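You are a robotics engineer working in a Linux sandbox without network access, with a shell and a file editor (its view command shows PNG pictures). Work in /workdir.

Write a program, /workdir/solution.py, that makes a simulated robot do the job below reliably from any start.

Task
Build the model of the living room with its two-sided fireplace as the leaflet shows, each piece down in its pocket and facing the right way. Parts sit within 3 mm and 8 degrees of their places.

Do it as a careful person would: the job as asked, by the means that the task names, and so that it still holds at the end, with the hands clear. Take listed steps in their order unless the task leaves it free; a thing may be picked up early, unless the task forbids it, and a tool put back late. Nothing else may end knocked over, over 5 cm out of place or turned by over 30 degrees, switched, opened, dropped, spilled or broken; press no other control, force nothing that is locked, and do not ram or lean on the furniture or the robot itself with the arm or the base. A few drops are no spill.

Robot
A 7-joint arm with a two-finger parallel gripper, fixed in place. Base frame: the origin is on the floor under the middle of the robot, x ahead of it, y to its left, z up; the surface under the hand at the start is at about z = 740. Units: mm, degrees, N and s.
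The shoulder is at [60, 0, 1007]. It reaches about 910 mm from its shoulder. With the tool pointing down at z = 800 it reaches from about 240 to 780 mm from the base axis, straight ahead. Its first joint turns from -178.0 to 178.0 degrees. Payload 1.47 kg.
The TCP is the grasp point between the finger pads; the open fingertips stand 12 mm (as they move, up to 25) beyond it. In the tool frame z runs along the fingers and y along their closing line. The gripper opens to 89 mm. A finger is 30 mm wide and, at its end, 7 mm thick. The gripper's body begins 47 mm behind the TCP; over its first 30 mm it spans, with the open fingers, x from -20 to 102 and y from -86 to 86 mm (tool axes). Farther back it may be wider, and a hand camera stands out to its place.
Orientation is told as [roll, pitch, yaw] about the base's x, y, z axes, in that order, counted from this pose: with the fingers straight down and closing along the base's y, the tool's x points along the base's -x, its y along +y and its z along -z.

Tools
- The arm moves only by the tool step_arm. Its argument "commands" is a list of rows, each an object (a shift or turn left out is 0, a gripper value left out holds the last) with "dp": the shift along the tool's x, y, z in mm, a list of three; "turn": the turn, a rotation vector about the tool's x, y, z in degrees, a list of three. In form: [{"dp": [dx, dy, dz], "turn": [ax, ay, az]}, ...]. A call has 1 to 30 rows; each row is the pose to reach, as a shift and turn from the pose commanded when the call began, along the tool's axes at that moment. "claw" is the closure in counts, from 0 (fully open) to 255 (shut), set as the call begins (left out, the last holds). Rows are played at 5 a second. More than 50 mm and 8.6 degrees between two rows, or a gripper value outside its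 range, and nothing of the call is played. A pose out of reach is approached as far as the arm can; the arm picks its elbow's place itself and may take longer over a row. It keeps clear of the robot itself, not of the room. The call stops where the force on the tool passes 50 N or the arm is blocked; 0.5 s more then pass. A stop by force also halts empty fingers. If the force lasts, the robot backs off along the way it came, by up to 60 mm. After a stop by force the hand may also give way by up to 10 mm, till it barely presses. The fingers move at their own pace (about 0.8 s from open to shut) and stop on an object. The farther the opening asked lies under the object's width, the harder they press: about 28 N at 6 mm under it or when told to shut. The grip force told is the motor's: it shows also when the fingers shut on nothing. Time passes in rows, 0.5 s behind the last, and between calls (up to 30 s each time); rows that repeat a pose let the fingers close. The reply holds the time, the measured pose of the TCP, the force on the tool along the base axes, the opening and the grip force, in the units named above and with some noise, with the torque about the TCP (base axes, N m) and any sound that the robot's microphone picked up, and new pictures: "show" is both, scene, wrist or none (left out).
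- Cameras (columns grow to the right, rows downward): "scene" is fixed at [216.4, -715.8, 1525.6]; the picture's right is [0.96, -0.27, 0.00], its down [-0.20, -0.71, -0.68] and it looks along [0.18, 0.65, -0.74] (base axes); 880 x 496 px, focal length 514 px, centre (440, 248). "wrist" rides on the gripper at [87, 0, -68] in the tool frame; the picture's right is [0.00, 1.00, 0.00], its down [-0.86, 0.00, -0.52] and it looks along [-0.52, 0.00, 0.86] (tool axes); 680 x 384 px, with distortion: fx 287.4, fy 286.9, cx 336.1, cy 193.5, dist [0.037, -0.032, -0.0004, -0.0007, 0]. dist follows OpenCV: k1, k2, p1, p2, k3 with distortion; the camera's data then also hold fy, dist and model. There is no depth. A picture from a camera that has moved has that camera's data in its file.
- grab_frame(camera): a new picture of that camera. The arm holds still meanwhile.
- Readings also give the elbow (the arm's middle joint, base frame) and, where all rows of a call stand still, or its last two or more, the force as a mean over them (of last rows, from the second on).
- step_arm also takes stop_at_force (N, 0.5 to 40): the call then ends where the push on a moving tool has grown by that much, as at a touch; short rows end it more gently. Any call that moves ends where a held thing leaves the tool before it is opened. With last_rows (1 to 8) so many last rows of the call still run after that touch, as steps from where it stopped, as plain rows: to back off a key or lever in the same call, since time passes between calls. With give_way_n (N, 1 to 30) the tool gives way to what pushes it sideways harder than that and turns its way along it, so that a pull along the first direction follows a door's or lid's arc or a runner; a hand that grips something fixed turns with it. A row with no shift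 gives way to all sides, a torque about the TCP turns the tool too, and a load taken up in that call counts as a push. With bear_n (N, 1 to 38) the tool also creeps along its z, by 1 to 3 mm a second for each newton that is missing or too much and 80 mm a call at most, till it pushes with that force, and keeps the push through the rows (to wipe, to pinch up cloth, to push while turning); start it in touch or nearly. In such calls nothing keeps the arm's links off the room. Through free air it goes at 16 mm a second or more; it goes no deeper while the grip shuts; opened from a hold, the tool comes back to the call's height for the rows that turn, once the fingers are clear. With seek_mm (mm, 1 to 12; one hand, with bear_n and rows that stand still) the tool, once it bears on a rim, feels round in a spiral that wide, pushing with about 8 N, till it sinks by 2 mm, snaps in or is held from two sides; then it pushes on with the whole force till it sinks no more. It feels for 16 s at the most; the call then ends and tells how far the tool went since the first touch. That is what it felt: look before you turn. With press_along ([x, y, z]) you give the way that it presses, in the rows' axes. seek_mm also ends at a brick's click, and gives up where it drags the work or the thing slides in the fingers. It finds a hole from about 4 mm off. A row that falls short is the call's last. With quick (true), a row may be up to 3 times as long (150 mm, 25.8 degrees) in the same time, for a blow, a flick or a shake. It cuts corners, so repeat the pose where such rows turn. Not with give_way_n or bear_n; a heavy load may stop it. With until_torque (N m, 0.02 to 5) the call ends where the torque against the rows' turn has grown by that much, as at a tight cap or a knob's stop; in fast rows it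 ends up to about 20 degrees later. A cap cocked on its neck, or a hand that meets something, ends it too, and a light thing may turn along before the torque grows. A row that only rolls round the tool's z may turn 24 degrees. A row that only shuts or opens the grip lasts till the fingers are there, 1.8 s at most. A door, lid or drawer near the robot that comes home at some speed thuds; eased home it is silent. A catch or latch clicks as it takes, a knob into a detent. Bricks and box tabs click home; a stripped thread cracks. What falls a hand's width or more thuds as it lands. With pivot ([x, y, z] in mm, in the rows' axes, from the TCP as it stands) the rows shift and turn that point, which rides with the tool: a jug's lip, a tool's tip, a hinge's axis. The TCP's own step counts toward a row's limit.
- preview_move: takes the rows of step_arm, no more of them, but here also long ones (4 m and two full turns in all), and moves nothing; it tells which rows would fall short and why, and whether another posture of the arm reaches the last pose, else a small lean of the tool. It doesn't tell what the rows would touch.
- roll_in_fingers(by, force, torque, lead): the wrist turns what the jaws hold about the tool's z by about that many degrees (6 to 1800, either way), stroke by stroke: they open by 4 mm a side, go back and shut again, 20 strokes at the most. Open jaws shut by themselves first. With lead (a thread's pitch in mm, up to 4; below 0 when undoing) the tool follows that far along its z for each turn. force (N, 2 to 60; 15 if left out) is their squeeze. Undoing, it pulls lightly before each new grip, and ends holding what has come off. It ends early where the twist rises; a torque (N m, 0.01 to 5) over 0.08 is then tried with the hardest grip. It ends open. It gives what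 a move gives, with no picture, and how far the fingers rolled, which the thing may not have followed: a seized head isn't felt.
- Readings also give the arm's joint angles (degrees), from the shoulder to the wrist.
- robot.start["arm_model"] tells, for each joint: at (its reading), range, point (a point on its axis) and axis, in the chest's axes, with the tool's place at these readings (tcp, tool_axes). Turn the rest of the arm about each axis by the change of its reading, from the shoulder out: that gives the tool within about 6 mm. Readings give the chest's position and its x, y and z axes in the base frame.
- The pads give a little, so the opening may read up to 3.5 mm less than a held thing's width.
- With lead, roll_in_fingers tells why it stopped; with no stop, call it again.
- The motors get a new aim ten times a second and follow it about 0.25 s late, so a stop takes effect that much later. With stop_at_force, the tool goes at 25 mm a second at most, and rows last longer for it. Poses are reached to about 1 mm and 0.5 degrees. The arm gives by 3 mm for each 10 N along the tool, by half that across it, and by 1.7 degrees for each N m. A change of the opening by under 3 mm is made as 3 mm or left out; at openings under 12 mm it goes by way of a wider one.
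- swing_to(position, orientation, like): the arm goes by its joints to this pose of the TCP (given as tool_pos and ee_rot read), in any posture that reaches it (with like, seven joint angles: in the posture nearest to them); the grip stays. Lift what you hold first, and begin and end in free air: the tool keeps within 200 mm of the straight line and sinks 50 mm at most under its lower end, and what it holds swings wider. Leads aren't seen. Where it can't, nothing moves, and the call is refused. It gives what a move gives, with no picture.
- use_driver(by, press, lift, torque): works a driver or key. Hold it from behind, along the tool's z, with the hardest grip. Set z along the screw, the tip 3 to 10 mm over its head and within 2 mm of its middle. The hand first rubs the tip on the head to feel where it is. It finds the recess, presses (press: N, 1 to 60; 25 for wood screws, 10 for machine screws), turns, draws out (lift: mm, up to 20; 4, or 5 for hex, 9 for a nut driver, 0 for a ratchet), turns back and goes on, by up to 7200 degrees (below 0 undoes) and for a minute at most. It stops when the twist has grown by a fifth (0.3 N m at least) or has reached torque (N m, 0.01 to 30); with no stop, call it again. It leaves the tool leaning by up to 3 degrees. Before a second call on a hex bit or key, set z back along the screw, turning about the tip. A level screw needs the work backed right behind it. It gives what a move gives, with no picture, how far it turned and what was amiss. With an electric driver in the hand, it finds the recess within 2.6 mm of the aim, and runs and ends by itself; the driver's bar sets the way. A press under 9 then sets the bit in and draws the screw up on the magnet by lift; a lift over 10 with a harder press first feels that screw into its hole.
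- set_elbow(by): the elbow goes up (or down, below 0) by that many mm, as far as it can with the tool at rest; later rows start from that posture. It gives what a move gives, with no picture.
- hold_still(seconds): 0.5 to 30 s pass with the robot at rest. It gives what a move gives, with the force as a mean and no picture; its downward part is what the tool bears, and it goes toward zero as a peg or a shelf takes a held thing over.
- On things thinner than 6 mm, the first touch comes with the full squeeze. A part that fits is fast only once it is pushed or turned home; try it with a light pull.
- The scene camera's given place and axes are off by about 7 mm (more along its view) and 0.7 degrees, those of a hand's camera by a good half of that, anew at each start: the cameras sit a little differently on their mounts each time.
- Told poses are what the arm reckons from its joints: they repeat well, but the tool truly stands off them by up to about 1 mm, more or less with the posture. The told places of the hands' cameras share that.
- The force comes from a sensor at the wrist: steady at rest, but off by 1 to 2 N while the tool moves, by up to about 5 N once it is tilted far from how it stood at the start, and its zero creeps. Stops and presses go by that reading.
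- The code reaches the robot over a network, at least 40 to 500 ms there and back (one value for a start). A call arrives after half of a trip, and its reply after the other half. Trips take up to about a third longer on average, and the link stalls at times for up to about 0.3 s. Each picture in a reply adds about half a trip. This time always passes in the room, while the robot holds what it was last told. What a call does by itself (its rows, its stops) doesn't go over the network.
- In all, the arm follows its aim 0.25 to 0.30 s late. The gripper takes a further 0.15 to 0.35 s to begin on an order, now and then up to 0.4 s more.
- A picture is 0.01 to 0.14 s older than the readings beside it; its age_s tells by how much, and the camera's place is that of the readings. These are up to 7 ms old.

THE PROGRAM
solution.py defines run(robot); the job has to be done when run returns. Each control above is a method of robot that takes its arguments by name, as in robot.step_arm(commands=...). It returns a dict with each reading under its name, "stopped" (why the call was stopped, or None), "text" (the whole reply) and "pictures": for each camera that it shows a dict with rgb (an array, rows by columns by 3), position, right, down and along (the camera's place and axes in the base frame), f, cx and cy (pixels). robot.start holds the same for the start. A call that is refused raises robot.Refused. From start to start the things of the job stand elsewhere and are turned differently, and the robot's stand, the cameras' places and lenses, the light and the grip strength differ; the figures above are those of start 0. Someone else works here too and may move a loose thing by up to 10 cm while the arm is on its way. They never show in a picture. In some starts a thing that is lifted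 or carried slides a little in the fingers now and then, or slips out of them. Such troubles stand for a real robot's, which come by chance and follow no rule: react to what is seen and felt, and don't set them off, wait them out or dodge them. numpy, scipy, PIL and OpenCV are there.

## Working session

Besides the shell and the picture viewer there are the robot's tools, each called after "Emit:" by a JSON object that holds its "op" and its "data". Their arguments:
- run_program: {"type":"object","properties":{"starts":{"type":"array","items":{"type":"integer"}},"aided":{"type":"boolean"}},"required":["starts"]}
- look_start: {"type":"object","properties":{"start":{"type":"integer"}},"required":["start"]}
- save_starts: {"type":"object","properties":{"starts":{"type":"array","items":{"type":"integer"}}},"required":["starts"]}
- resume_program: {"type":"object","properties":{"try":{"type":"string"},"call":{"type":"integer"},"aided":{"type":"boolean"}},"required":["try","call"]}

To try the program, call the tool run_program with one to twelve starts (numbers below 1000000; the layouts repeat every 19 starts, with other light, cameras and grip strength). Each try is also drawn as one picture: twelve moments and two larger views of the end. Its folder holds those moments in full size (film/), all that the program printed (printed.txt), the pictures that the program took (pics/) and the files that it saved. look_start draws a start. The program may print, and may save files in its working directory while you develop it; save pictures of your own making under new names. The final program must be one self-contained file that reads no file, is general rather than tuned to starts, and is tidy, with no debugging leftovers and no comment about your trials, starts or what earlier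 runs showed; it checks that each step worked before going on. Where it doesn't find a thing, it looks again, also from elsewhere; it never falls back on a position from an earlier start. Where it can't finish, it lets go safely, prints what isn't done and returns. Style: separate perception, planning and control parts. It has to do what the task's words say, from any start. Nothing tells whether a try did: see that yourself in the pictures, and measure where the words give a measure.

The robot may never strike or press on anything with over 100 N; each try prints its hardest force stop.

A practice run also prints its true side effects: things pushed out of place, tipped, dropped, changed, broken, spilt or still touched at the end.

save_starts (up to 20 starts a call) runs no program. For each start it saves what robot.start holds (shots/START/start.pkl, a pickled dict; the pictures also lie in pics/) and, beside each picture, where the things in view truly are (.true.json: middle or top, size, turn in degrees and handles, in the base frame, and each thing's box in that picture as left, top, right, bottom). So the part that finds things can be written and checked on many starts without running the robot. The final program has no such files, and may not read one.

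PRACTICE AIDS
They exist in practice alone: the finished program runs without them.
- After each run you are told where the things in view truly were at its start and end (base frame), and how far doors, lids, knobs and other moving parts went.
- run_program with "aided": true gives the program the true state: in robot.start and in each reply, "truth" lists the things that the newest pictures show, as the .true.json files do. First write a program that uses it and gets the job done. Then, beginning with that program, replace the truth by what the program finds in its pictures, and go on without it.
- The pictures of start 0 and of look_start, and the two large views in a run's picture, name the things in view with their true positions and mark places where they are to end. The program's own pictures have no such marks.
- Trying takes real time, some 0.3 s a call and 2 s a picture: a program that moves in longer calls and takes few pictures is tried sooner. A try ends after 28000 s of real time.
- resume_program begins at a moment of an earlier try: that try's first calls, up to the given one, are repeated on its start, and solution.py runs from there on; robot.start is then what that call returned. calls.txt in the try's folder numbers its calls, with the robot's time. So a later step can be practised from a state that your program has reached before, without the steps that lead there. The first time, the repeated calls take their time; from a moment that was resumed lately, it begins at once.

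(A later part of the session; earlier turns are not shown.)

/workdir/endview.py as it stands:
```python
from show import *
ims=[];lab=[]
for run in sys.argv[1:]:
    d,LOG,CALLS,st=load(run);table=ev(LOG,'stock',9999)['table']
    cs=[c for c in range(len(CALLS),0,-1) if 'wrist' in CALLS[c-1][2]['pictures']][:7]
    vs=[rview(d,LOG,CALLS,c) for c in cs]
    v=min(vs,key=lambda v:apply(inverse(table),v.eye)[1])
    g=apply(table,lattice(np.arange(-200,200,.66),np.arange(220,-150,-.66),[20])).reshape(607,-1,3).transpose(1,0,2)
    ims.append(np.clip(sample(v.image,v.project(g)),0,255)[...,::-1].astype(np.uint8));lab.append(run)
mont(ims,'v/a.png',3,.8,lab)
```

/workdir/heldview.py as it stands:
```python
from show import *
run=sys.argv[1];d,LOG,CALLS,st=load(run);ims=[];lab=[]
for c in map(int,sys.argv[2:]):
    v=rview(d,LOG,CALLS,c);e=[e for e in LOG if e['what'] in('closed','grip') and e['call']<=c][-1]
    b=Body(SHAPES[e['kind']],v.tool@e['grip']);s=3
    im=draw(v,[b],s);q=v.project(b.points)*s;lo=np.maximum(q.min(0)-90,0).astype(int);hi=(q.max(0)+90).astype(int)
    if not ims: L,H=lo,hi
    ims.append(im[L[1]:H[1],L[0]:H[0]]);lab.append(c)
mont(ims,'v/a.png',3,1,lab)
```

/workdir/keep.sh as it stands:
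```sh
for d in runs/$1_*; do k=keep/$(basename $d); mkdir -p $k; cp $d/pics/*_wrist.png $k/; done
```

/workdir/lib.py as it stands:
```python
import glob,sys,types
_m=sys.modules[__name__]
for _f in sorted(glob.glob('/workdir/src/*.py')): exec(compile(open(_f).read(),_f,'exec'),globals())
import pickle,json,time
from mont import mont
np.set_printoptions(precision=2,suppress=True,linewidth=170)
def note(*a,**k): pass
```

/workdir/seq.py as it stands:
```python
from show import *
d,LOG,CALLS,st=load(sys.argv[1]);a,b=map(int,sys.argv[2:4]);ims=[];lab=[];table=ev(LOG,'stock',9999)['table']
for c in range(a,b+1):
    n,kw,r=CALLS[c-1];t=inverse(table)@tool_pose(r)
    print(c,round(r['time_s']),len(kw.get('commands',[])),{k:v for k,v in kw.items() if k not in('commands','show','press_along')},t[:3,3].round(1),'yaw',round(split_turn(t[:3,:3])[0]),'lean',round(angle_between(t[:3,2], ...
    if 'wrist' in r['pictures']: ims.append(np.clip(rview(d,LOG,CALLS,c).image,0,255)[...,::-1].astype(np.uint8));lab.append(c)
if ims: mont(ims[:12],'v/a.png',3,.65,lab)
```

Emit:
{"op": "run_program", "data": {"starts": [211,212,213,214,215,216,217,218,219,220]}}

```text
start 211: the program ran to its end; ended at 1018 s after 368 calls; force stops 0; side effects: none; picture: runs/026_start211/film.png
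truly, at the start (base frame, mm): model hearth middle [209.0, 593.0, 753.0], turned 48.0 degrees; model log fire middle [48.0, 700.0, 755.0], turned 119.0 degrees; model firebox middle [588.0, 225.0, 776.0], turned 43.0 degrees; model mantel middle [557.0, 154.0, 750.0], turned -166.0 degrees; model chimney middle [734.0, 189.0, 768.0], turned 49.0 degrees; model sofa corner middle [8.0, 565.0, 766.0], turned -41.0 degrees; model sofa seat middle [102.0, 531.0, 766.0], turned 49.0 degrees; model sofa seat middle [170.0, 518.0, 766.0], turned -48.0 degrees; model coffee table middle [126.0, 673.0, 757.0], turned 42.0 degrees; model media unit middle [194.0, 714.0, 758.0], turned -42.0 degrees; model television middle [610.0, -30.0, 762.0], turned -135.0 degrees; model ottoman middle [116.0, 461.0, 758.0], turned -44.0 degrees; model ottoman middle [511.0, 85.0, 758.0], turned 144.0 degrees; model armchair middle [62.0, 621.0, 771.0], turned -39.0 degrees; model armchair middle [571.0, 40.0, 771.0], turned -72.0 degrees; model pedestal table middle [677.0, 153.0, 765.0], turned -93.0 degrees
truly, at the end (base frame, mm): model hearth middle [399.0, 366.0, 763.0], turned -44.0 degrees; model log fire middle [399.0, 366.0, 782.0], turned 136.0 degrees; model firebox middle [399.0, 366.0, 798.0], turned 136.0 degrees; model mantel middle [400.0, 366.0, 818.0], turned -44.0 degrees; model chimney middle [399.0, 366.0, 846.0], turned 137.0 degrees; model sofa corner middle [218.0, 411.0, 776.0], turned -44.0 degrees; model sofa seat middle [251.0, 379.0, 776.0], turned -44.0 degrees; model sofa seat middle [250.0, 445.0, 776.0], turned -134.0 degrees; model coffee table middle [325.0, 420.0, 767.0], turned 137.0 degrees; model media unit middle [379.0, 522.0, 768.0],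 turned 136.0 degrees; model television middle [379.0, 522.0, 799.0], turned -44.0 degrees; model ottoman middle [470.0, 356.0, 768.0], turned -110.0 degrees; model ottoman middle [385.0, 268.0, 768.0], turned -60.0 degrees; model armchair middle [509.0, 317.0, 781.0], turned 46.0 degrees; model armchair middle [425.0, 229.0, 781.0], turned 46.0 degrees; model pedestal table middle [463.0, 277.0, 775.0], turned -71.0 degrees
fire: the piece is not where it was; looking again
media unit: the piece slipped in the fingers or out of them; looking again
The model is built.

start 212: the program ran to its end; ended at 1161 s after 392 calls; force stops 0; side effects: none; picture: runs/026_start212/film.png
truly, at the start (base frame, mm): model hearth middle [272.0, 580.0, 753.0], turned 50.0 degrees; model log fire middle [194.0, 579.0, 760.0], turned 125.0 degrees; model firebox middle [627.0, 171.0, 776.0], turned -145.0 degrees; model mantel middle [757.0, 187.0, 750.0], turned -114.0 degrees; model chimney middle [840.0, 235.0, 768.0], turned 56.0 degrees; model sofa corner middle [72.0, 545.0, 766.0], turned -39.0 degrees; model sofa seat middle [126.0, 493.0, 766.0], turned -45.0 degrees; model sofa seat middle [221.0, 514.0, 766.0], turned 41.0 degrees; model coffee table middle [205.0, 667.0, 757.0], turned 134.0 degrees; model media unit middle [252.0, 700.0, 758.0], turned -40.0 degrees; model television middle [880.0, 178.0, 764.0], turned 73.0 degrees; model ottoman middle [183.0, 444.0, 758.0], turned -42.0 degrees; model ottoman middle [676.0, 225.0, 758.0], turned 36.0 degrees; model armchair middle [124.0, 603.0, 771.0], turned -37.0 degrees; model armchair middle [690.0, 34.0, 771.0], turned 139.0 degrees; model pedestal table middle [713.0, 137.0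, 765.0], turned -37.0 degrees
truly, at the end (base frame, mm): model hearth middle [491.0, 375.0, 763.0], turned -39.0 degrees; model log fire middle [491.0, 375.0, 782.0], turned 141.0 degrees; model firebox middle [491.0, 374.0, 798.0], turned 141.0 degrees; model mantel middle [491.0, 375.0, 818.0], turned -39.0 degrees; model chimney middle [491.0, 374.0, 846.0], turned -39.0 degrees; model sofa corner middle [305.0, 407.0, 776.0], turned -39.0 degrees; model sofa seat middle [335.0, 443.0, 776.0], turned -130.0 degrees; model sofa seat middle [342.0, 377.0, 776.0], turned -39.0 degrees; model coffee table middle [412.0, 424.0, 767.0], turned 141.0 degrees; model media unit middle [458.0, 529.0, 768.0], turned -39.0 degrees; model television middle [458.0, 530.0, 799.0], turned -39.0 degrees; model ottoman middle [484.0, 277.0, 768.0], turned 149.0 degrees; model ottoman middle [561.0, 372.0, 768.0], turned -21.0 degrees; model armchair middle [528.0, 242.0, 781.0], turned 51.0 degrees; model armchair middle [605.0, 336.0, 781.0], turned 51.0 degrees; model pedestal table middle [562.0, 293.0, 775.0], turned 24.0 degrees
corner: the piece slipped in the fingers or out of them; looking again
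corner: the piece slipped in the fingers or out of them; looking again
media unit: the fingers met something; looking again
The model is built.

start 213: the program ran to its end; ended at 906 s after 314 calls; force stops 0; side effects: none; picture: runs/026_start213/film.png
truly, at the start (base frame, mm): model hearth middle [206.0, 608.0, 753.0], turned 48.0 degrees; model log fire middle [87.0, 577.0, 760.0], turned 8.0 degrees; model firebox middle [604.0, 206.0, 776.0], turned -48.0 degrees; model mantel middle [531.0, 181.0, 750.0], turned 47.0 degrees; model chimney middle [731.0, 203.0, 768.0], turned 49.0 degrees; model sofa corner middle [5.0, 579.0, 766.0], turned -41.0 degrees; model sofa seat middle [58.0, 526.0, 766.0], turned -47.0 degrees; model sofa seat middle [167.0, 532.0, 766.0], turned -48.0 degrees; model coffee table middle [109.0, 701.0, 757.0], turned -134.0 degrees; model media unit middle [-41.0, 621.0, 753.0], turned 45.0 degrees; model television middle [569.0, 262.0, 767.0], turned 136.0 degrees; model ottoman middle [113.0, 508.0, 758.0], turned -138.0 degrees; model ottoman middle [495.0, 115.0, 758.0], turned -118.0 degrees; model armchair middle [59.0, 635.0, 771.0], turned -39.0 degrees; model armchair middle [569.0, 47.0, 771.0], turned 169.0 degrees; model pedestal table middle [629.0, 0.0, 760.0], turned 134.0 degrees
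truly, at the end (base frame, mm): model hearth middle [396.0, 380.0, 763.0], turned -44.0 degrees; model log fire middle [396.0, 380.0, 782.0], turned -44.0 degrees; model firebox middle [396.0, 380.0, 798.0], turned 136.0 degrees; model mantel middle [396.0, 380.0, 818.0], turned 136.0 degrees; model chimney middle [396.0, 381.0, 846.0], turned 136.0 degrees; model sofa corner middle [215.0, 426.0, 776.0], turned -44.0 degrees; model sofa seat middle [247.0, 459.0, 776.0], turned -134.0 degrees; model sofa seat middle [249.0, 393.0, 776.0], turned -44.0 degrees; model coffee table middle [323.0, 435.0, 767.0], turned -44.0 degrees; model media unit middle [375.0, 536.0, 768.0], turned 136.0 degrees; model television middle [375.0, 536.0, 799.0], turned -44.0 degrees; model ottoman middle [466.0, 370.0, 768.0], turned 156.0 degrees; model ottoman middle [382.0, 282.0, 768.0], turned 18.0 degrees; model armchair middle [423.0, 244.0, 781.0], turned 46.0 degrees; model armchair middle [507.0, 332.0, 781.0], turned 46.0 degrees; model pedestal table middle [461.0, 292.0, 775.0], turned -177.0 degrees
The model is built.

start 214: the program ran to its end; ended at 1094 s after 349 calls; force stops 0; side effects: none; picture: runs/026_start214/film.png
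truly, at the start (base frame, mm): model hearth middle [308.0, 490.0, 753.0], turned 46.0 degrees; model log fire middle [215.0, 469.0, 760.0], turned -42.0 degrees; model firebox middle [661.0, 41.0, 776.0], turned -51.0 degrees; model mantel middle [582.0, 26.0, 750.0], turned 41.0 degrees; model chimney middle [783.0, 29.0, 768.0], turned 43.0 degrees; model sofa corner middle [107.0, 467.0, 766.0], turned -43.0 degrees; model sofa seat middle [174.0, 399.0, 766.0], turned -122.0 degrees; model sofa seat middle [267.0, 416.0, 766.0], turned -50.0 degrees; model coffee table middle [228.0, 547.0, 757.0], turned 63.0 degrees; model media unit middle [296.0, 611.0, 758.0], turned -44.0 degrees; model television middle [733.0, 91.0, 767.0], turned 130.0 degrees; model ottoman middle [212.0, 360.0, 758.0], turned -46.0 degrees; model ottoman middle [730.0, -8.0, 758.0], turned 41.0 degrees; model armchair middle [162.0, 522.0, 771.0], turned -41.0 degrees; model armchair middle [525.0, -32.0, 771.0], turned 128.0 degrees; model pedestal table middle [756.0, -83.0, 760.0], turned 75.0 degrees
truly, at the end (base frame, mm): model hearth middle [480.0, 244.0, 763.0], turned -50.0 degrees; model log fire middle [480.0, 243.0, 782.0], turned -50.0 degrees; model firebox middle [480.0, 244.0, 798.0], turned -50.0 degrees; model mantel middle [481.0, 244.0, 818.0], turned 130.0 degrees; model chimney middle [480.0, 244.0, 846.0], turned -50.0 degrees; model sofa corner middle [304.0, 309.0, 776.0], turned -50.0 degrees; model sofa seat middle [334.0, 273.0, 776.0], turned -50.0 degrees; model sofa seat middle [340.0, 339.0, 776.0], turned -140.0 degrees; model coffee table middle [412.0, 306.0, 767.0], turned 130.0 degrees; model media unit middle [476.0, 401.0, 768.0], turned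 -50.0 degrees; model television middle [476.0, 401.0, 799.0], turned -50.0 degrees; model ottoman middle [455.0, 149.0, 768.0], turned -166.0 degrees; model armchair middle [492.0, 106.0, 781.0], turned 40.0 degrees; model armchair middle [584.0, 184.0, 781.0], turned 40.0 degrees; model pedestal table middle [535.0, 150.0, 775.0], turned 53.0 degrees; model vase middle [534.0, 150.0, 805.0], turned -5.0 degrees
fire: the piece slipped in the fingers or out of them; looking again
fire: the piece slipped in the fingers or out of them; looking again
The model is built.

start 215: the program ran to its end; ended at 1105 s after 385 calls; force stops 0; side effects: none; picture: runs/026_start215/film.png
truly, at the start (base frame, mm): model hearth middle [175.0, 611.0, 753.0], turned 51.0 degrees; model log fire middle [-35.0, 574.0, 760.0], turned -107.0 degrees; model firebox middle [573.0, 265.0, 776.0], turned 46.0 degrees; model mantel middle [523.0, 203.0, 750.0], turned 50.0 degrees; model chimney middle [713.0, 241.0, 768.0], turned -109.0 degrees; model sofa corner middle [-73.0, 632.0, 761.0], turned 51.0 degrees; model sofa seat middle [29.0, 544.0, 766.0], turned -138.0 degrees; model sofa seat middle [139.0, 533.0, 766.0], turned -45.0 degrees; model coffee table middle [87.0, 686.0, 757.0], turned 45.0 degrees; model media unit middle [152.0, 731.0, 758.0], turned -39.0 degrees; model television middle [756.0, 181.0, 762.0], turned -123.0 degrees; model ottoman middle [89.0, 474.0, 758.0], turned -41.0 degrees; model ottoman middle [447.0, 166.0, 758.0], turned -145.0 degrees; model armchair middle [50.0, 629.0, 771.0], turned -124.0 degrees; model armchair middle [562.0, 75.0, 771.0], turned -23.0 degrees; model pedestal table middle [600.0, 175.0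, 765.0], turned 157.0 degrees
truly, at the end (base frame, mm): model hearth middle [377.0, 395.0, 763.0], turned -41.0 degrees; model log fire middle [377.0, 395.0, 782.0], turned -41.0 degrees; model firebox middle [377.0, 395.0, 798.0], turned 139.0 degrees; model mantel middle [376.0, 395.0, 818.0], turned 139.0 degrees; model chimney middle [377.0, 395.0, 846.0], turned -42.0 degrees; model sofa corner middle [193.0, 430.0, 776.0], turned -41.0 degrees; model sofa seat middle [224.0, 466.0, 776.0], turned -131.0 degrees; model sofa seat middle [229.0, 400.0, 776.0], turned -41.0 degrees; model coffee table middle [300.0, 445.0, 767.0], turned 139.0 degrees; model media unit middle [348.0, 549.0, 768.0], turned -41.0 degrees; model television middle [349.0, 549.0, 799.0], turned -41.0 degrees; model ottoman middle [448.0, 389.0, 768.0], turned -53.0 degrees; model ottoman middle [368.0, 296.0, 768.0], turned 7.0 degrees; model armchair middle [490.0, 352.0, 781.0], turned 49.0 degrees; model armchair middle [410.0, 260.0, 781.0], turned 49.0 degrees; model pedestal table middle [447.0, 310.0, 775.0], turned -167.0 degrees
hearth: the piece slipped in the fingers or out of them; looking again
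fire: the piece slipped in the fingers or out of them; looking again
seat: the piece slipped in the fingers or out of them; looking again
ottoman: there is no room for the hand as it holds the piece now; looking again
The model is built.

start 216: the program ran to its end; ended at 959 s after 335 calls; force stops 0; side effects: none; picture: runs/026_start216/film.png
truly, at the start (base frame, mm): model hearth middle [127.0, 595.0, 753.0], turned 53.0 degrees; model log fire middle [52.0, 556.0, 760.0], turned 90.0 degrees; model firebox middle [564.0, 262.0, 776.0], turned 76.0 degrees; model mantel middle [508.0, 188.0, 750.0], turned 52.0 degrees; model chimney middle [705.0, 228.0, 768.0], turned 54.0 degrees; model sofa corner middle [-71.0, 548.0, 766.0], turned -36.0 degrees; model sofa seat middle [-13.0, 500.0, 766.0], turned -42.0 degrees; model sofa seat middle [94.0, 516.0, 766.0], turned -43.0 degrees; model coffee table middle [37.0, 667.0, 757.0], turned 47.0 degrees; model media unit middle [101.0, 714.0, 758.0], turned -37.0 degrees; model television middle [678.0, 167.0, 767.0], turned 74.0 degrees; model ottoman middle [46.0, 454.0, 758.0], turned -39.0 degrees; model ottoman middle [474.0, 119.0, 758.0], turned -69.0 degrees; model armchair middle [-22.0, 609.0, 771.0], turned -34.0 degrees; model armchair middle [561.0, 45.0, 771.0], turned 45.0 degrees; model pedestal table middle [575.0, 134.0, 765.0], turned -39.0 degrees
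truly, at the end (base frame, mm): model hearth middle [336.0, 385.0, 763.0], turned -39.0 degrees; model log fire middle [336.0, 386.0, 782.0], turned -39.0 degrees; model firebox middle [336.0, 385.0, 798.0], turned 141.0 degrees; model mantel middle [336.0, 385.0, 818.0], turned 142.0 degrees; model chimney middle [336.0, 385.0, 846.0], turned 142.0 degrees; model sofa corner middle [152.0, 415.0, 776.0], turned -39.0 degrees; model sofa seat middle [188.0, 386.0, 776.0], turned -39.0 degrees; model sofa seat middle [181.0, 451.0, 776.0], turned -129.0 degrees; model coffee table middle [258.0, 433.0, 767.0], turned 141.0 degrees; model media unit middle [303.0, 539.0, 768.0], turned -39.0 degrees; model television middle [303.0, 539.0, 799.0], turned -39.0 degrees; model ottoman middle [408.0, 382.0, 768.0], turned -153.0 degrees; model ottoman middle [332.0, 287.0, 768.0], turned 103.0 degrees; model armchair middle [375.0, 252.0, 781.0], turned 51.0 degrees; model armchair middle [451.0, 347.0, 781.0], turned 52.0 degrees; model pedestal table middle [409.0, 304.0, 775.0], turned 16.0 degrees
seat: the piece slipped in the fingers or out of them; looking again
The model is built.

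start 217: the program ran to its end; ended at 1241 s after 426 calls; force stops 0; side effects: none; picture: runs/026_start217/film.png
truly, at the start (base frame, mm): model hearth middle [494.0, 144.0, 753.0], turned -1.0 degrees; model log fire middle [436.0, 173.0, 760.0], turned 166.0 degrees; model firebox middle [439.0, -405.0, 776.0], turned -134.0 degrees; model mantel middle [349.0, -410.0, 750.0], turned 173.0 degrees; model chimney middle [481.0, -541.0, 768.0], turned -6.0 degrees; model sofa corner middle [342.0, 278.0, 766.0], turned -90.0 degrees; model sofa seat middle [335.0, 203.0, 766.0], turned -96.0 degrees; model sofa seat middle [411.0, 125.0, 766.0], turned -97.0 degrees; model coffee table middle [497.0, 238.0, 757.0], turned 30.0 degrees; model media unit middle [576.0, 234.0, 758.0], turned -91.0 degrees; model television middle [425.0, -512.0, 767.0], turned 70.0 degrees; model ottoman middle [333.0, 128.0, 758.0], turned -93.0 degrees; model ottoman middle [269.0, -431.0, 758.0], turned 122.0 degrees; model armchair middle [420.0, 273.0, 771.0], turned -88.0 degrees; model armchair middle [262.0, -572.0, 771.0], turned 169.0 degrees; model pedestal table middle [258.0, -506.0, 765.0], turned -74.0 degrees
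truly, at the end (base frame, mm): model hearth middle [441.0, -163.0, 763.0], turned 85.0 degrees; model log fire middle [441.0, -163.0, 782.0], turned 84.0 degrees; model firebox middle [442.0, -163.0, 798.0], turned -95.0 degrees; model mantel middle [442.0, -162.0, 818.0], turned -96.0 degrees; model chimney middle [442.0, -163.0, 846.0], turned 85.0 degrees; model sofa corner middle [363.0, 8.0, 776.0], turned -95.0 degrees; model sofa seat middle [359.0, -39.0, 776.0], turned -96.0 degrees; model sofa seat middle [411.0, 4.0, 776.0], turned 175.0 degrees; model coffee table middle [438.0, -71.0, 767.0], turned 85.0 degrees; model media unit middle [550.0, -49.0, 768.0], turned 85.0 degrees; model television middle [550.0, -48.0, 799.0], turned -95.0 degrees; model ottoman middle [356.0, -212.0, 768.0], turned 129.0 degrees; model ottoman middle [478.0, -224.0, 768.0], turned 149.0 degrees; model armchair middle [472.0, -279.0, 781.0], turned -5.0 degrees; model armchair middle [351.0, -268.0, 781.0], turned -5.0 degrees; model pedestal table middle [413.0, -268.0, 775.0], turned -56.0 degrees
hearth: the piece slipped in the fingers or out of them; looking again
hearth: the piece slipped in the fingers or out of them; looking again
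coffee table: the piece slipped in the fingers or out of them; looking again
plant: the piece slipped in the fingers or out of them; looking again
The model is built.

start 218: the program ran to its end; ended at 894 s after 314 calls; force stops 0; side effects: none; picture: runs/026_start218/film.png
truly, at the start (base frame, mm): model hearth middle [219.0, 544.0, 753.0], turned 52.0 degrees; model log fire middle [101.0, 524.0, 760.0], turned -177.0 degrees; model firebox middle [596.0, 147.0, 776.0], turned 41.0 degrees; model mantel middle [540.0, 90.0, 750.0], turned 45.0 degrees; model chimney middle [741.0, 106.0, 768.0], turned 47.0 degrees; model sofa corner middle [20.0, 501.0, 766.0], turned -37.0 degrees; model sofa seat middle [76.0, 452.0, 766.0], turned -43.0 degrees; model sofa seat middle [184.0, 465.0, 766.0], turned -44.0 degrees; model coffee table middle [155.0, 629.0, 757.0], turned -128.0 degrees; model media unit middle [195.0, 663.0, 758.0], turned -38.0 degrees; model television middle [743.0, 16.0, 762.0], turned 49.0 degrees; model ottoman middle [147.0, 387.0, 758.0], turned 92.0 degrees; model ottoman middle [462.0, 53.0, 758.0], turned -79.0 degrees; model armchair middle [130.0, 576.0, 771.0], turned -43.0 degrees; model armchair middle [577.0, -59.0, 771.0], turned 38.0 degrees; model pedestal table middle [625.0, -13.0, 765.0], turned -86.0 degrees
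truly, at the end (base frame, mm): model hearth middle [413.0, 293.0, 763.0], turned -46.0 degrees; model log fire middle [413.0, 292.0, 782.0], turned 134.0 degrees; model firebox middle [413.0, 293.0, 798.0], turned -46.0 degrees; model mantel middle [413.0, 294.0, 818.0], turned 134.0 degrees; model chimney middle [413.0, 293.0, 846.0], turned -46.0 degrees; model sofa corner middle [232.0, 345.0, 776.0], turned -46.0 degrees; model sofa seat middle [264.0, 311.0, 776.0], turned -46.0 degrees; model sofa seat middle [266.0, 378.0, 776.0], turned -136.0 degrees; model coffee table middle [340.0, 350.0, 767.0], turned -46.0 degrees; model media unit middle [397.0, 449.0, 768.0], turned -46.0 degrees; model television middle [397.0, 448.0, 799.0], turned -46.0 degrees; model ottoman middle [395.0, 197.0, 768.0], turned 163.0 degrees; model ottoman middle [483.0, 281.0, 768.0], turned -47.0 degrees; model armchair middle [433.0, 157.0, 781.0], turned 44.0 degrees; model armchair middle [521.0, 242.0, 781.0], turned 44.0 degrees; model pedestal table middle [474.0, 203.0, 775.0], turned -51.0 degrees
The model is built.

start 219: the program ran to its end; ended at 1158 s after 366 calls; force stops 0; side effects: none; picture: runs/026_start219/film.png
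truly, at the start (base frame, mm): model hearth middle [176.0, 583.0, 753.0], turned 46.0 degrees; model log fire middle [94.0, 577.0, 760.0], turned 20.0 degrees; model firebox middle [550.0, 188.0, 776.0], turned 39.0 degrees; model mantel middle [495.0, 143.0, 750.0], turned -1.0 degrees; model chimney middle [693.0, 142.0, 768.0], turned 45.0 degrees; model sofa corner middle [-26.0, 563.0, 766.0], turned -43.0 degrees; model sofa seat middle [25.0, 508.0, 766.0], turned -49.0 degrees; model sofa seat middle [154.0, 517.0, 766.0], turned 135.0 degrees; model coffee table middle [97.0, 666.0, 757.0], turned 40.0 degrees; model media unit middle [166.0, 704.0, 758.0], turned -44.0 degrees; model television middle [629.0, 101.0, 767.0], turned -52.0 degrees; model ottoman middle [90.0, 476.0, 758.0], turned 75.0 degrees; model ottoman middle [424.0, 91.0, 758.0], turned -48.0 degrees; model armchair middle [31.0, 617.0, 771.0], turned -41.0 degrees; model armchair middle [508.0, 0.0, 771.0], turned -97.0 degrees; model pedestal table middle [550.0, 69.0, 765.0], turned -48.0 degrees
truly, at the end (base frame, mm): model hearth middle [371.0, 341.0, 763.0], turned -48.0 degrees; model log fire middle [371.0, 341.0, 782.0], turned -48.0 degrees; model firebox middle [371.0, 341.0, 798.0], turned 132.0 degrees; model mantel middle [371.0, 341.0, 818.0], turned 132.0 degrees; model chimney middle [371.0, 341.0, 846.0], turned 132.0 degrees; model sofa corner middle [193.0, 398.0, 776.0], turned -48.0 degrees; model sofa seat middle [228.0, 430.0, 776.0], turned -138.0 degrees; model sofa seat middle [224.0, 364.0, 776.0], turned -48.0 degrees; model coffee table middle [301.0, 400.0, 767.0], turned 132.0 degrees; model media unit middle [362.0, 497.0, 768.0], turned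 -48.0 degrees; model television middle [362.0, 497.0, 799.0], turned -48.0 degrees; model ottoman middle [441.0, 326.0, 768.0], turned -58.0 degrees; model ottoman middle [350.0, 245.0, 768.0], turned 33.0 degrees; model armchair middle [388.0, 203.0, 781.0], turned 41.0 degrees; model armchair middle [479.0, 285.0, 781.0], turned 42.0 degrees; model pedestal table middle [429.0, 249.0, 775.0], turned -13.0 degrees
fire: the piece slipped in the fingers or out of them; looking again
mantel: another piece has been moved; looking again
corner: the piece slipped in the fingers or out of them; looking again
corner: the piece slipped in the fingers or out of them; looking again
The model is built.

start 220: the program ran to its end; ended at 954 s after 338 calls; force stops 0; side effects: none; picture: runs/026_start220/film.png
truly, at the start (base frame, mm): model hearth middle [480.0, 317.0, 753.0], turned -90.0 degrees; model log fire middle [471.0, 452.0, 755.0], turned 91.0 degrees; model firebox middle [425.0, -444.0, 774.0], turned 23.0 degrees; model mantel middle [433.0, -264.0, 750.0], turned 4.0 degrees; model chimney middle [592.0, -398.0, 768.0], turned -72.0 degrees; model sofa corner middle [321.0, 386.0, 766.0], turned -84.0 degrees; model sofa seat middle [323.0, 311.0, 766.0], turned -90.0 degrees; model sofa seat middle [395.0, 238.0, 766.0], turned 125.0 degrees; model coffee table middle [481.0, 384.0, 757.0], turned -1.0 degrees; model media unit middle [558.0, 368.0, 758.0], turned -85.0 degrees; model television middle [527.0, -328.0, 767.0], turned 1.0 degrees; model ottoman middle [329.0, 236.0, 758.0], turned -87.0 degrees; model ottoman middle [335.0, -245.0, 758.0], turned 98.0 degrees; model armchair middle [399.0, 390.0, 771.0],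 turned -82.0 degrees; model armchair middle [362.0, -400.0, 771.0], turned -3.0 degrees; model pedestal table middle [457.0, -363.0, 765.0], turned -14.0 degrees
truly, at the end (base frame, mm): model hearth middle [471.0, -27.0, 763.0], turned 93.0 degrees; model log fire middle [470.0, -28.0, 782.0], turned -87.0 degrees; model firebox middle [471.0, -28.0, 798.0], turned -87.0 degrees; model mantel middle [471.0, -27.0, 818.0], turned 93.0 degrees; model chimney middle [471.0, -28.0, 846.0], turned -88.0 degrees; model sofa corner middle [369.0, 131.0, 776.0], turned -87.0 degrees; model sofa seat middle [416.0, 133.0, 776.0], turned -177.0 degrees; model sofa seat middle [371.0, 84.0, 776.0], turned -87.0 degrees; model coffee table middle [453.0, 63.0, 767.0], turned 93.0 degrees; model media unit middle [562.0, 100.0, 768.0], turned -87.0 degrees; model television middle [562.0, 100.0, 799.0], turned -87.0 degrees; model ottoman middle [394.0, -88.0, 768.0], turned -90.0 degrees; model armchair middle [397.0, -145.0, 781.0], turned 3.0 degrees; model armchair middle [519.0, -137.0, 781.0], turned 3.0 degrees; model pedestal table middle [458.0, -135.0, 775.0], turned 39.0 degrees; model vase middle [458.0, -135.0, 805.0], turned 50.0 degrees
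The model is built.
```

```bash
cd /workdir && export OMP_NUM_THREADS=1 OPENBLAS_NUM_THREADS=1; ls runs/026_start211 | head; sh keep.sh 026; python3 brief.py 026_start21{1,2,4,5,6,7,9} 2>&1 | cut -c1-700; python3 endview.py 026_start21{1,2,3,4,5,6,7,8,9} 026_start220
```

```text
calls.txt
film
film.png
log.pkl
pics
printed.txt
solution.py
== 026_start211 368
[27 hearth] [41 fire] SIGHT(44 0.00) 
  46 SETBACK fire: the piece is not where it was FOUND(fire 0.60 tilt0 [-464.   52.   15.]) [53 fire] [69 firebox] LEFT(83 3.0) LEFT(88 3.2) [96 mantel] [109 chimney] [124 corner] [140 seat] [155 seat] [169 media u] 
  180 SETBACK media unit: the piece slipped in the fingers or out of them FOUND(media unit 0.83 tilt0 [-358.   97.   18.]) [188 media u] [204 coffee ] [220 televis] [235 armchai] [248 armchai] [261 ottoman] [274 ottoman] [291 pedesta] [310 vase] [322 window] [333 lamp] [349 plant]
== 026_start212 392
[27 hearth] SLID(35 0.13>0.90>0.94 [-0.   4.4  0.   0.1]) [39 fire] [52 firebox] LEFT(64 2.9) [72 mantel] [86 chimney lean45] [98 corner] 
  108 SETBACK corner: the piece slipped in the fingers or out of them FOUND(corner 0.73 tilt0 [-395. -126.   26.]) [115 corner] 
  123 SETBACK corner: the piece slipped in the fingers or out of them FOUND(corner 0.76 tilt0 [-410. -123.   26.]) [130 corner] [144 seat] [155 seat] [168 media u] 
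  174 SETBACK media unit: the fingers met something FOUND(media unit 0.84 tilt0 [-338.  112.   18.]) [181 media u] [195 coffee ] [205 televis>park lean47] [220 televis] [233 armchai] [244 armchai] [261 ottoman] [274 ottoman] [290 pedesta] [307 vase>park] SLID(314 0.29>0.80>0.81 [0.  3.3 0.  0. ]) [319 vase>park lean53] [333 vase] [349 window lean30] [361 lamp] [374 plant]
== 026_start214 349
[27 hearth] [40 fire] 
  49 SETBACK fire: the piece slipped in the fingers or out of them FOUND(fire 0.63 tilt0 [-89.   5.  35.]) [56 fire] 
  64 SETBACK fire: the piece slipped in the fingers or out of them FOUND(fire 0.57 tilt1 [-66.  -7.  29.]) [71 fire] [86 firebox] [103 mantel] SLID(111 0.16>0.82>0.91 [-0.3  4.2 -0.   0.7]) [116 chimney] [127 corner] [140 seat] [156 seat] [169 media u] [184 coffee ] SLID(193 0.20>0.83>0.87 [ 0.   2.5 -0.  -0. ]) [199 televis] [217 armchai] [230 armchai] SLID(238 0.28>0.73>0.78 [-0.   5.4  0.  -0. ]) [245 ottoman] [258 ottoman] [270 pedesta] [283 vase] [296 window] [309 lamp] [326 plant]
== 026_start215 385
[28 hearth] 
  41 SETBACK hearth: the piece slipped in the fingers or out of them FOUND(hearth 0.90 tilt0 [-78.   7.  28.]) [48 hearth] [61 fire] 
  70 SETBACK fire: the piece slipped in the fingers or out of them FOUND(fire 0.71 tilt0 [-398. -117.   20.]) [77 fire] [95 firebox] [107 mantel] [121 chimney] SLID(128 0.39>0.84>0.85 [0.  3.7 0.  0. ]) [137 corner] [151 seat] 
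  160 SETBACK seat: the piece slipped in the fingers or out of them FOUND(seat 0.81 tilt0 [-284.   50.   26.]) [168 seat] [183 seat] [195 media u] [208 coffee ] [220 televis] [234 armchai] SLID(242 0.25>0.78>0.81 [0.  5.3 0.  0. ]) [247 armchai] [263 ottoman] SLID(272 0.04>0.84>0.85 [-0.  -3.2  0.  -0. ]) 
  282 SETBACK ottoman: there is no room for the hand as it holds the piece now FOUND(ottoman 0.82 tilt0 [-312.  -52.   18.]) [290 ottoman] [303 ottoman] [317 pedesta] [328 vase] [340 window] [354 lamp] [367 plant]
== 026_start216 335
[27 hearth] [44 fire] [56 firebox] [69 mantel] [85 chimney] [96 corner] [112 seat] [127 seat] 
  137 SETBACK seat: the piece slipped in the fingers or out of them FOUND(seat 0.73 tilt0 [-276.  -13.   26.]) [147 seat] [159 media u] [172 coffee ] [189 televis] SLID(199 0.35>0.67>0.67 [ 0.   6.2  0.  -0. ]) [204 armchai] [216 armchai] [233 ottoman] [244 ottoman] [258 pedesta] SLID(265 0.19>0.71>0.73 [-0.  -4.2  0.   0. ]) [272 vase] [286 window] [298 lamp] [316 plant]
== 026_start217 426
[31 hearth] 
  42 SETBACK hearth: the piece slipped in the fingers or out of them FOUND(hearth 0.88 tilt0 [ 1. -2. 28.]) [49 hearth] 
  57 SETBACK hearth: the piece slipped in the fingers or out of them FOUND(hearth 0.89 tilt0 [ 1. -2. 28.]) [64 hearth] [79 fire] [94 firebox] [112 mantel] [131 chimney] [145 corner] [160 seat] [174 seat] [189 media u] [205 coffee ] 
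  215 SETBACK coffee table: the piece slipped in the fingers or out of them FOUND(coffee table 0.80 tilt0 [-253.   34.   17.]) [222 coffee ] [234 televis] [249 armchai] [264 armchai] SLID(273 0.35>0.81>0.83 [ 0.  5.  0. -0.]) [278 ottoman] [293 ottoman] [306 pedesta] [320 vase] [332 window] [345 lamp] [361 plant] 
  372 SETBACK plant: the piece slipped in the fingers or out of them FOUND(plant 0.67 tilt88 [-255.   68.   18.]) [379 plant>park] [391 plant>park lean43] [405 plant]
== 026_start219 366
[27 hearth] [40 fire] 
  49 SETBACK fire: the piece slipped in the fingers or out of them FOUND(fire 0.66 tilt2 [26.  7. 46.]) [56 fire] [68 firebox] [82 mantel] GONE?(83 lamp a26 0.08) 
  85 SETBACK mantel: another piece has been moved FOUND(mantel 0.83 tilt0 [254. -41.  10.]) [92 mantel] [105 chimney] SLID(111 0.36>0.85>0.86 [-0.   4.9  0.   0. ]) [118 corner] 
  128 SETBACK corner: the piece slipped in the fingers or out of them FOUND(corner 0.75 tilt0 [-412. -127.   26.]) [136 corner] 
  144 SETBACK corner: the piece slipped in the fingers or out of them FOUND(corner 0.75 tilt0 [-418. -142.   26.]) [151 corner] [167 seat] [180 seat] [196 media u] [208 coffee ] [223 televis] [241 armchai] SLID(249 0.38>0.80>0.81 [0.  2.3 0.  0. ]) [255 armchai] SIGHT(257 0.27) SLID(262 0.14>0.24>0.34 [-1.7 16.8 -0.   4.6]) SLID(266 0.34>0.75>0.79 [ 0.   8.4  0.  -0. ]) [271 ottoman] [282 ottoman] [294 pedesta] [305 vase] [318 window] [334 lamp] SLID(341 0.34>0.85>0.85 [ 0.   4.4 -0.1  0. ]) [345 plant]
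```

View /workdir/v/a.png

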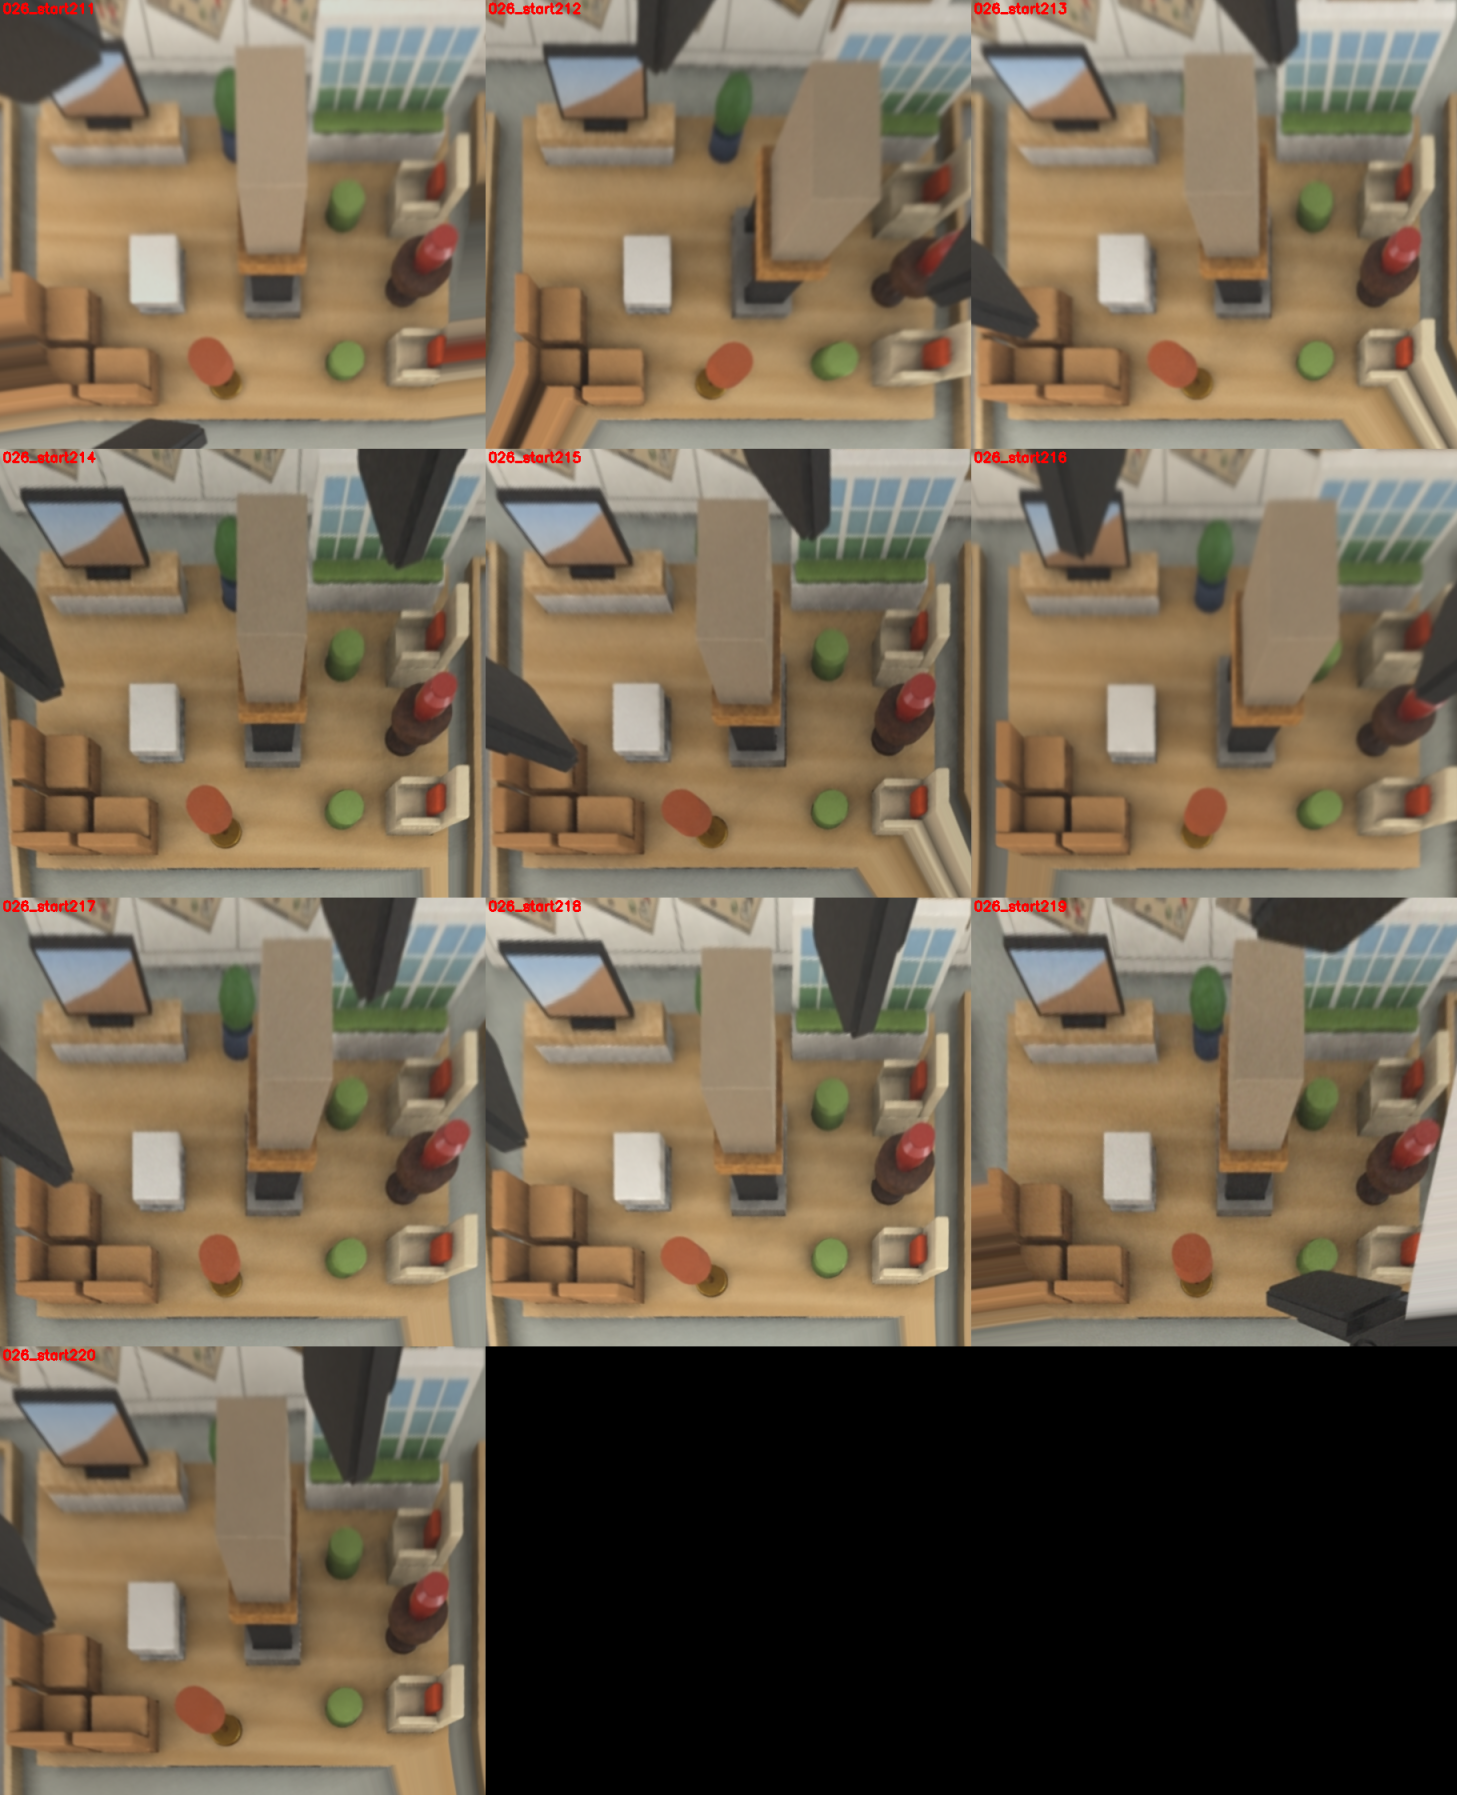

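```bash
cd /workdir && export OMP_NUM_THREADS=1 OPENBLAS_NUM_THREADS=1; python3 show.py 026_start219 255 271 plan sight closed held insert seated | cut -c1-200;  python3 seq.py 026_start219 255 271 | cut -c1-150; python3 heldview.py 026_start219 260 262 266
```

```text
255 seated cpu=71.99 kind=armchair amount=102.33 seated=0.51 free=0.52 displaced=False raised=0.87 off=[0.84 0.63 0.72 0.31 0.25 0.45] views=1
255 plan cpu=72.08 kind=armchair cost=2.29 total=2.29 final=True width=36.00 lean=0.00
256 sight cpu=72.16 kind=armchair moved=[-0.08  0.18 -0.01 -0.    0.   -0.25] credit=0.54
257 sight cpu=72.22 kind=armchair moved=[-0.04  0.11  0.16 -0.01  0.01  0.21] credit=0.27
259 closed cpu=72.24 kind=armchair width=36.00 want=36.00 off=[-0.2  -0.1  -0.52 -0.04  0.15 -0.01] marks=188
262 held cpu=72.49 kept=0.14 slid=0.24 tipped=0.34 by=[-1.67  0.04 16.76 -0.    4.6  -0.01]
266 held cpu=72.73 kept=0.34 slid=0.75 tipped=0.79 by=[ 0.01 -0.02  8.38  0.   -0.   -0.16]
269 insert cpu=72.77 kind=armchair first=0.66 left=0.66 err=[-0.13 -0.4   7.16  0.26  0.17  0.04] force=[0.2, -0.6, -0.8]
271 seated cpu=72.81 kind=armchair amount=111.98 seated=0.52 free=0.61 displaced=False raised=2.23 off=[ 1.03 -1.36  0.68 -3.3  -3.15 -0.76] views=1
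271 plan cpu=73.65 kind=ottoman cost=5.86 total=5.86 final=True width=27.00 lean=0.00
255 827 14 {'stop_at_force': 6} [138.7  41.8 108.3] yaw -90 lean 0 w 48.0 F [0.0, -0.4, -0.5]  []
256 833 24 {'claw': 123} [-408.7  -69.5  104.4] yaw -83 lean 0 w 45.1 F [0.0, -0.4, -0.3]  []
257 837 15 {'stop_at_force': 4} [-408.6  -69.8   47.5] yaw -84 lean 0 w 45.1 F [-0.1, -0.4, -0.1]  []
258 839 6 {'stop_at_force': 3} [-408.4  -70.2   43.8] yaw -83 lean 0 w 45.1 F [-0.2, -0.4, -0.2]  []
259 841 4 {'claw': 255} [-408.5  -70.1   43.1] yaw -83 lean 0 w 36.0 F [-0.2, -0.3, -0.2]  []
260 843 6 {'stop_at_force': 8} [-408.6  -70.1   55.5] yaw -83 lean 0 w 36.0 F [-0.1, -0.3, -0.8]  []
261 850 30 {} [ 66.8 -52.  182.5] yaw -11 lean 0 w 36.0 F [-0.2, -0.1, -0.7]  []
262 853 11 {} [140.7 -79.9  77.9] yaw 0 lean 0 w 36.0 F [-0.3, -0.4, -0.7]  []
263 855 2 {} [137.  -79.8  78. ] yaw 0 lean 5 w 36.0 F [-2.0, -0.9, 2.1]  []
264 856 2 {} [137.  -79.8  78. ] yaw 0 lean 4 w 36.0 F [-1.9, -0.7, 2.2]  []
265 857 2 {} [137.1 -79.8  77.8] yaw 0 lean 5 w 36.0 F [-0.4, 1.0, 2.9]  []
266 859 4 {'stop_at_force': 4} [137.3 -80.   77.5] yaw 0 lean 5 w 36.0 F [-0.9, 1.0, 3.1]  []
267 860 3 {} [137.6 -81.8  83.3] yaw 0 lean 5 w 36.0 F [-0.2, -0.3, -0.7]  []
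268 862 2 {} [137.2 -80.6  85. ] yaw 0 lean 4 w 36.0 F [-0.3, -0.3, -0.6]  []
269 865 18 {'stop_at_force': 2.5} [137.1 -80.   78.5] yaw 0 lean 5 w 36.0 F [0.2, -0.6, -0.8] stopped in row 10: the force on the tool changed by as m
270 867 4 {'claw': 123} [137.2 -79.9  78.6] yaw 0 lean 4 w 46.1 F [-0.1, -0.2, -0.2]  []
271 870 13 {'stop_at_force': 6} [136.8 -79.8 124.2] yaw 0 lean 4 w 46.1 F [-0.1, -0.3, -0.2]  []Traceback (most recent call last):
  File "/workdir/heldview.py", line 4, in <module>
    v=rview(d,LOG,CALLS,c);e=[e for e in LOG if e['what'] in('closed','grip') and e['call']<=c][-1]
  File "/workdir/show.py", line 13, in rview
    cal=[e for e in LOG if e['what']=='cal'][0];r=dict(CALLS[call-1][2]);p=dict(r['pictures']['wrist'])
                                                                                ~~~~~~~~~~~~~^^^^^^^^^
KeyError: 'wrist'
```

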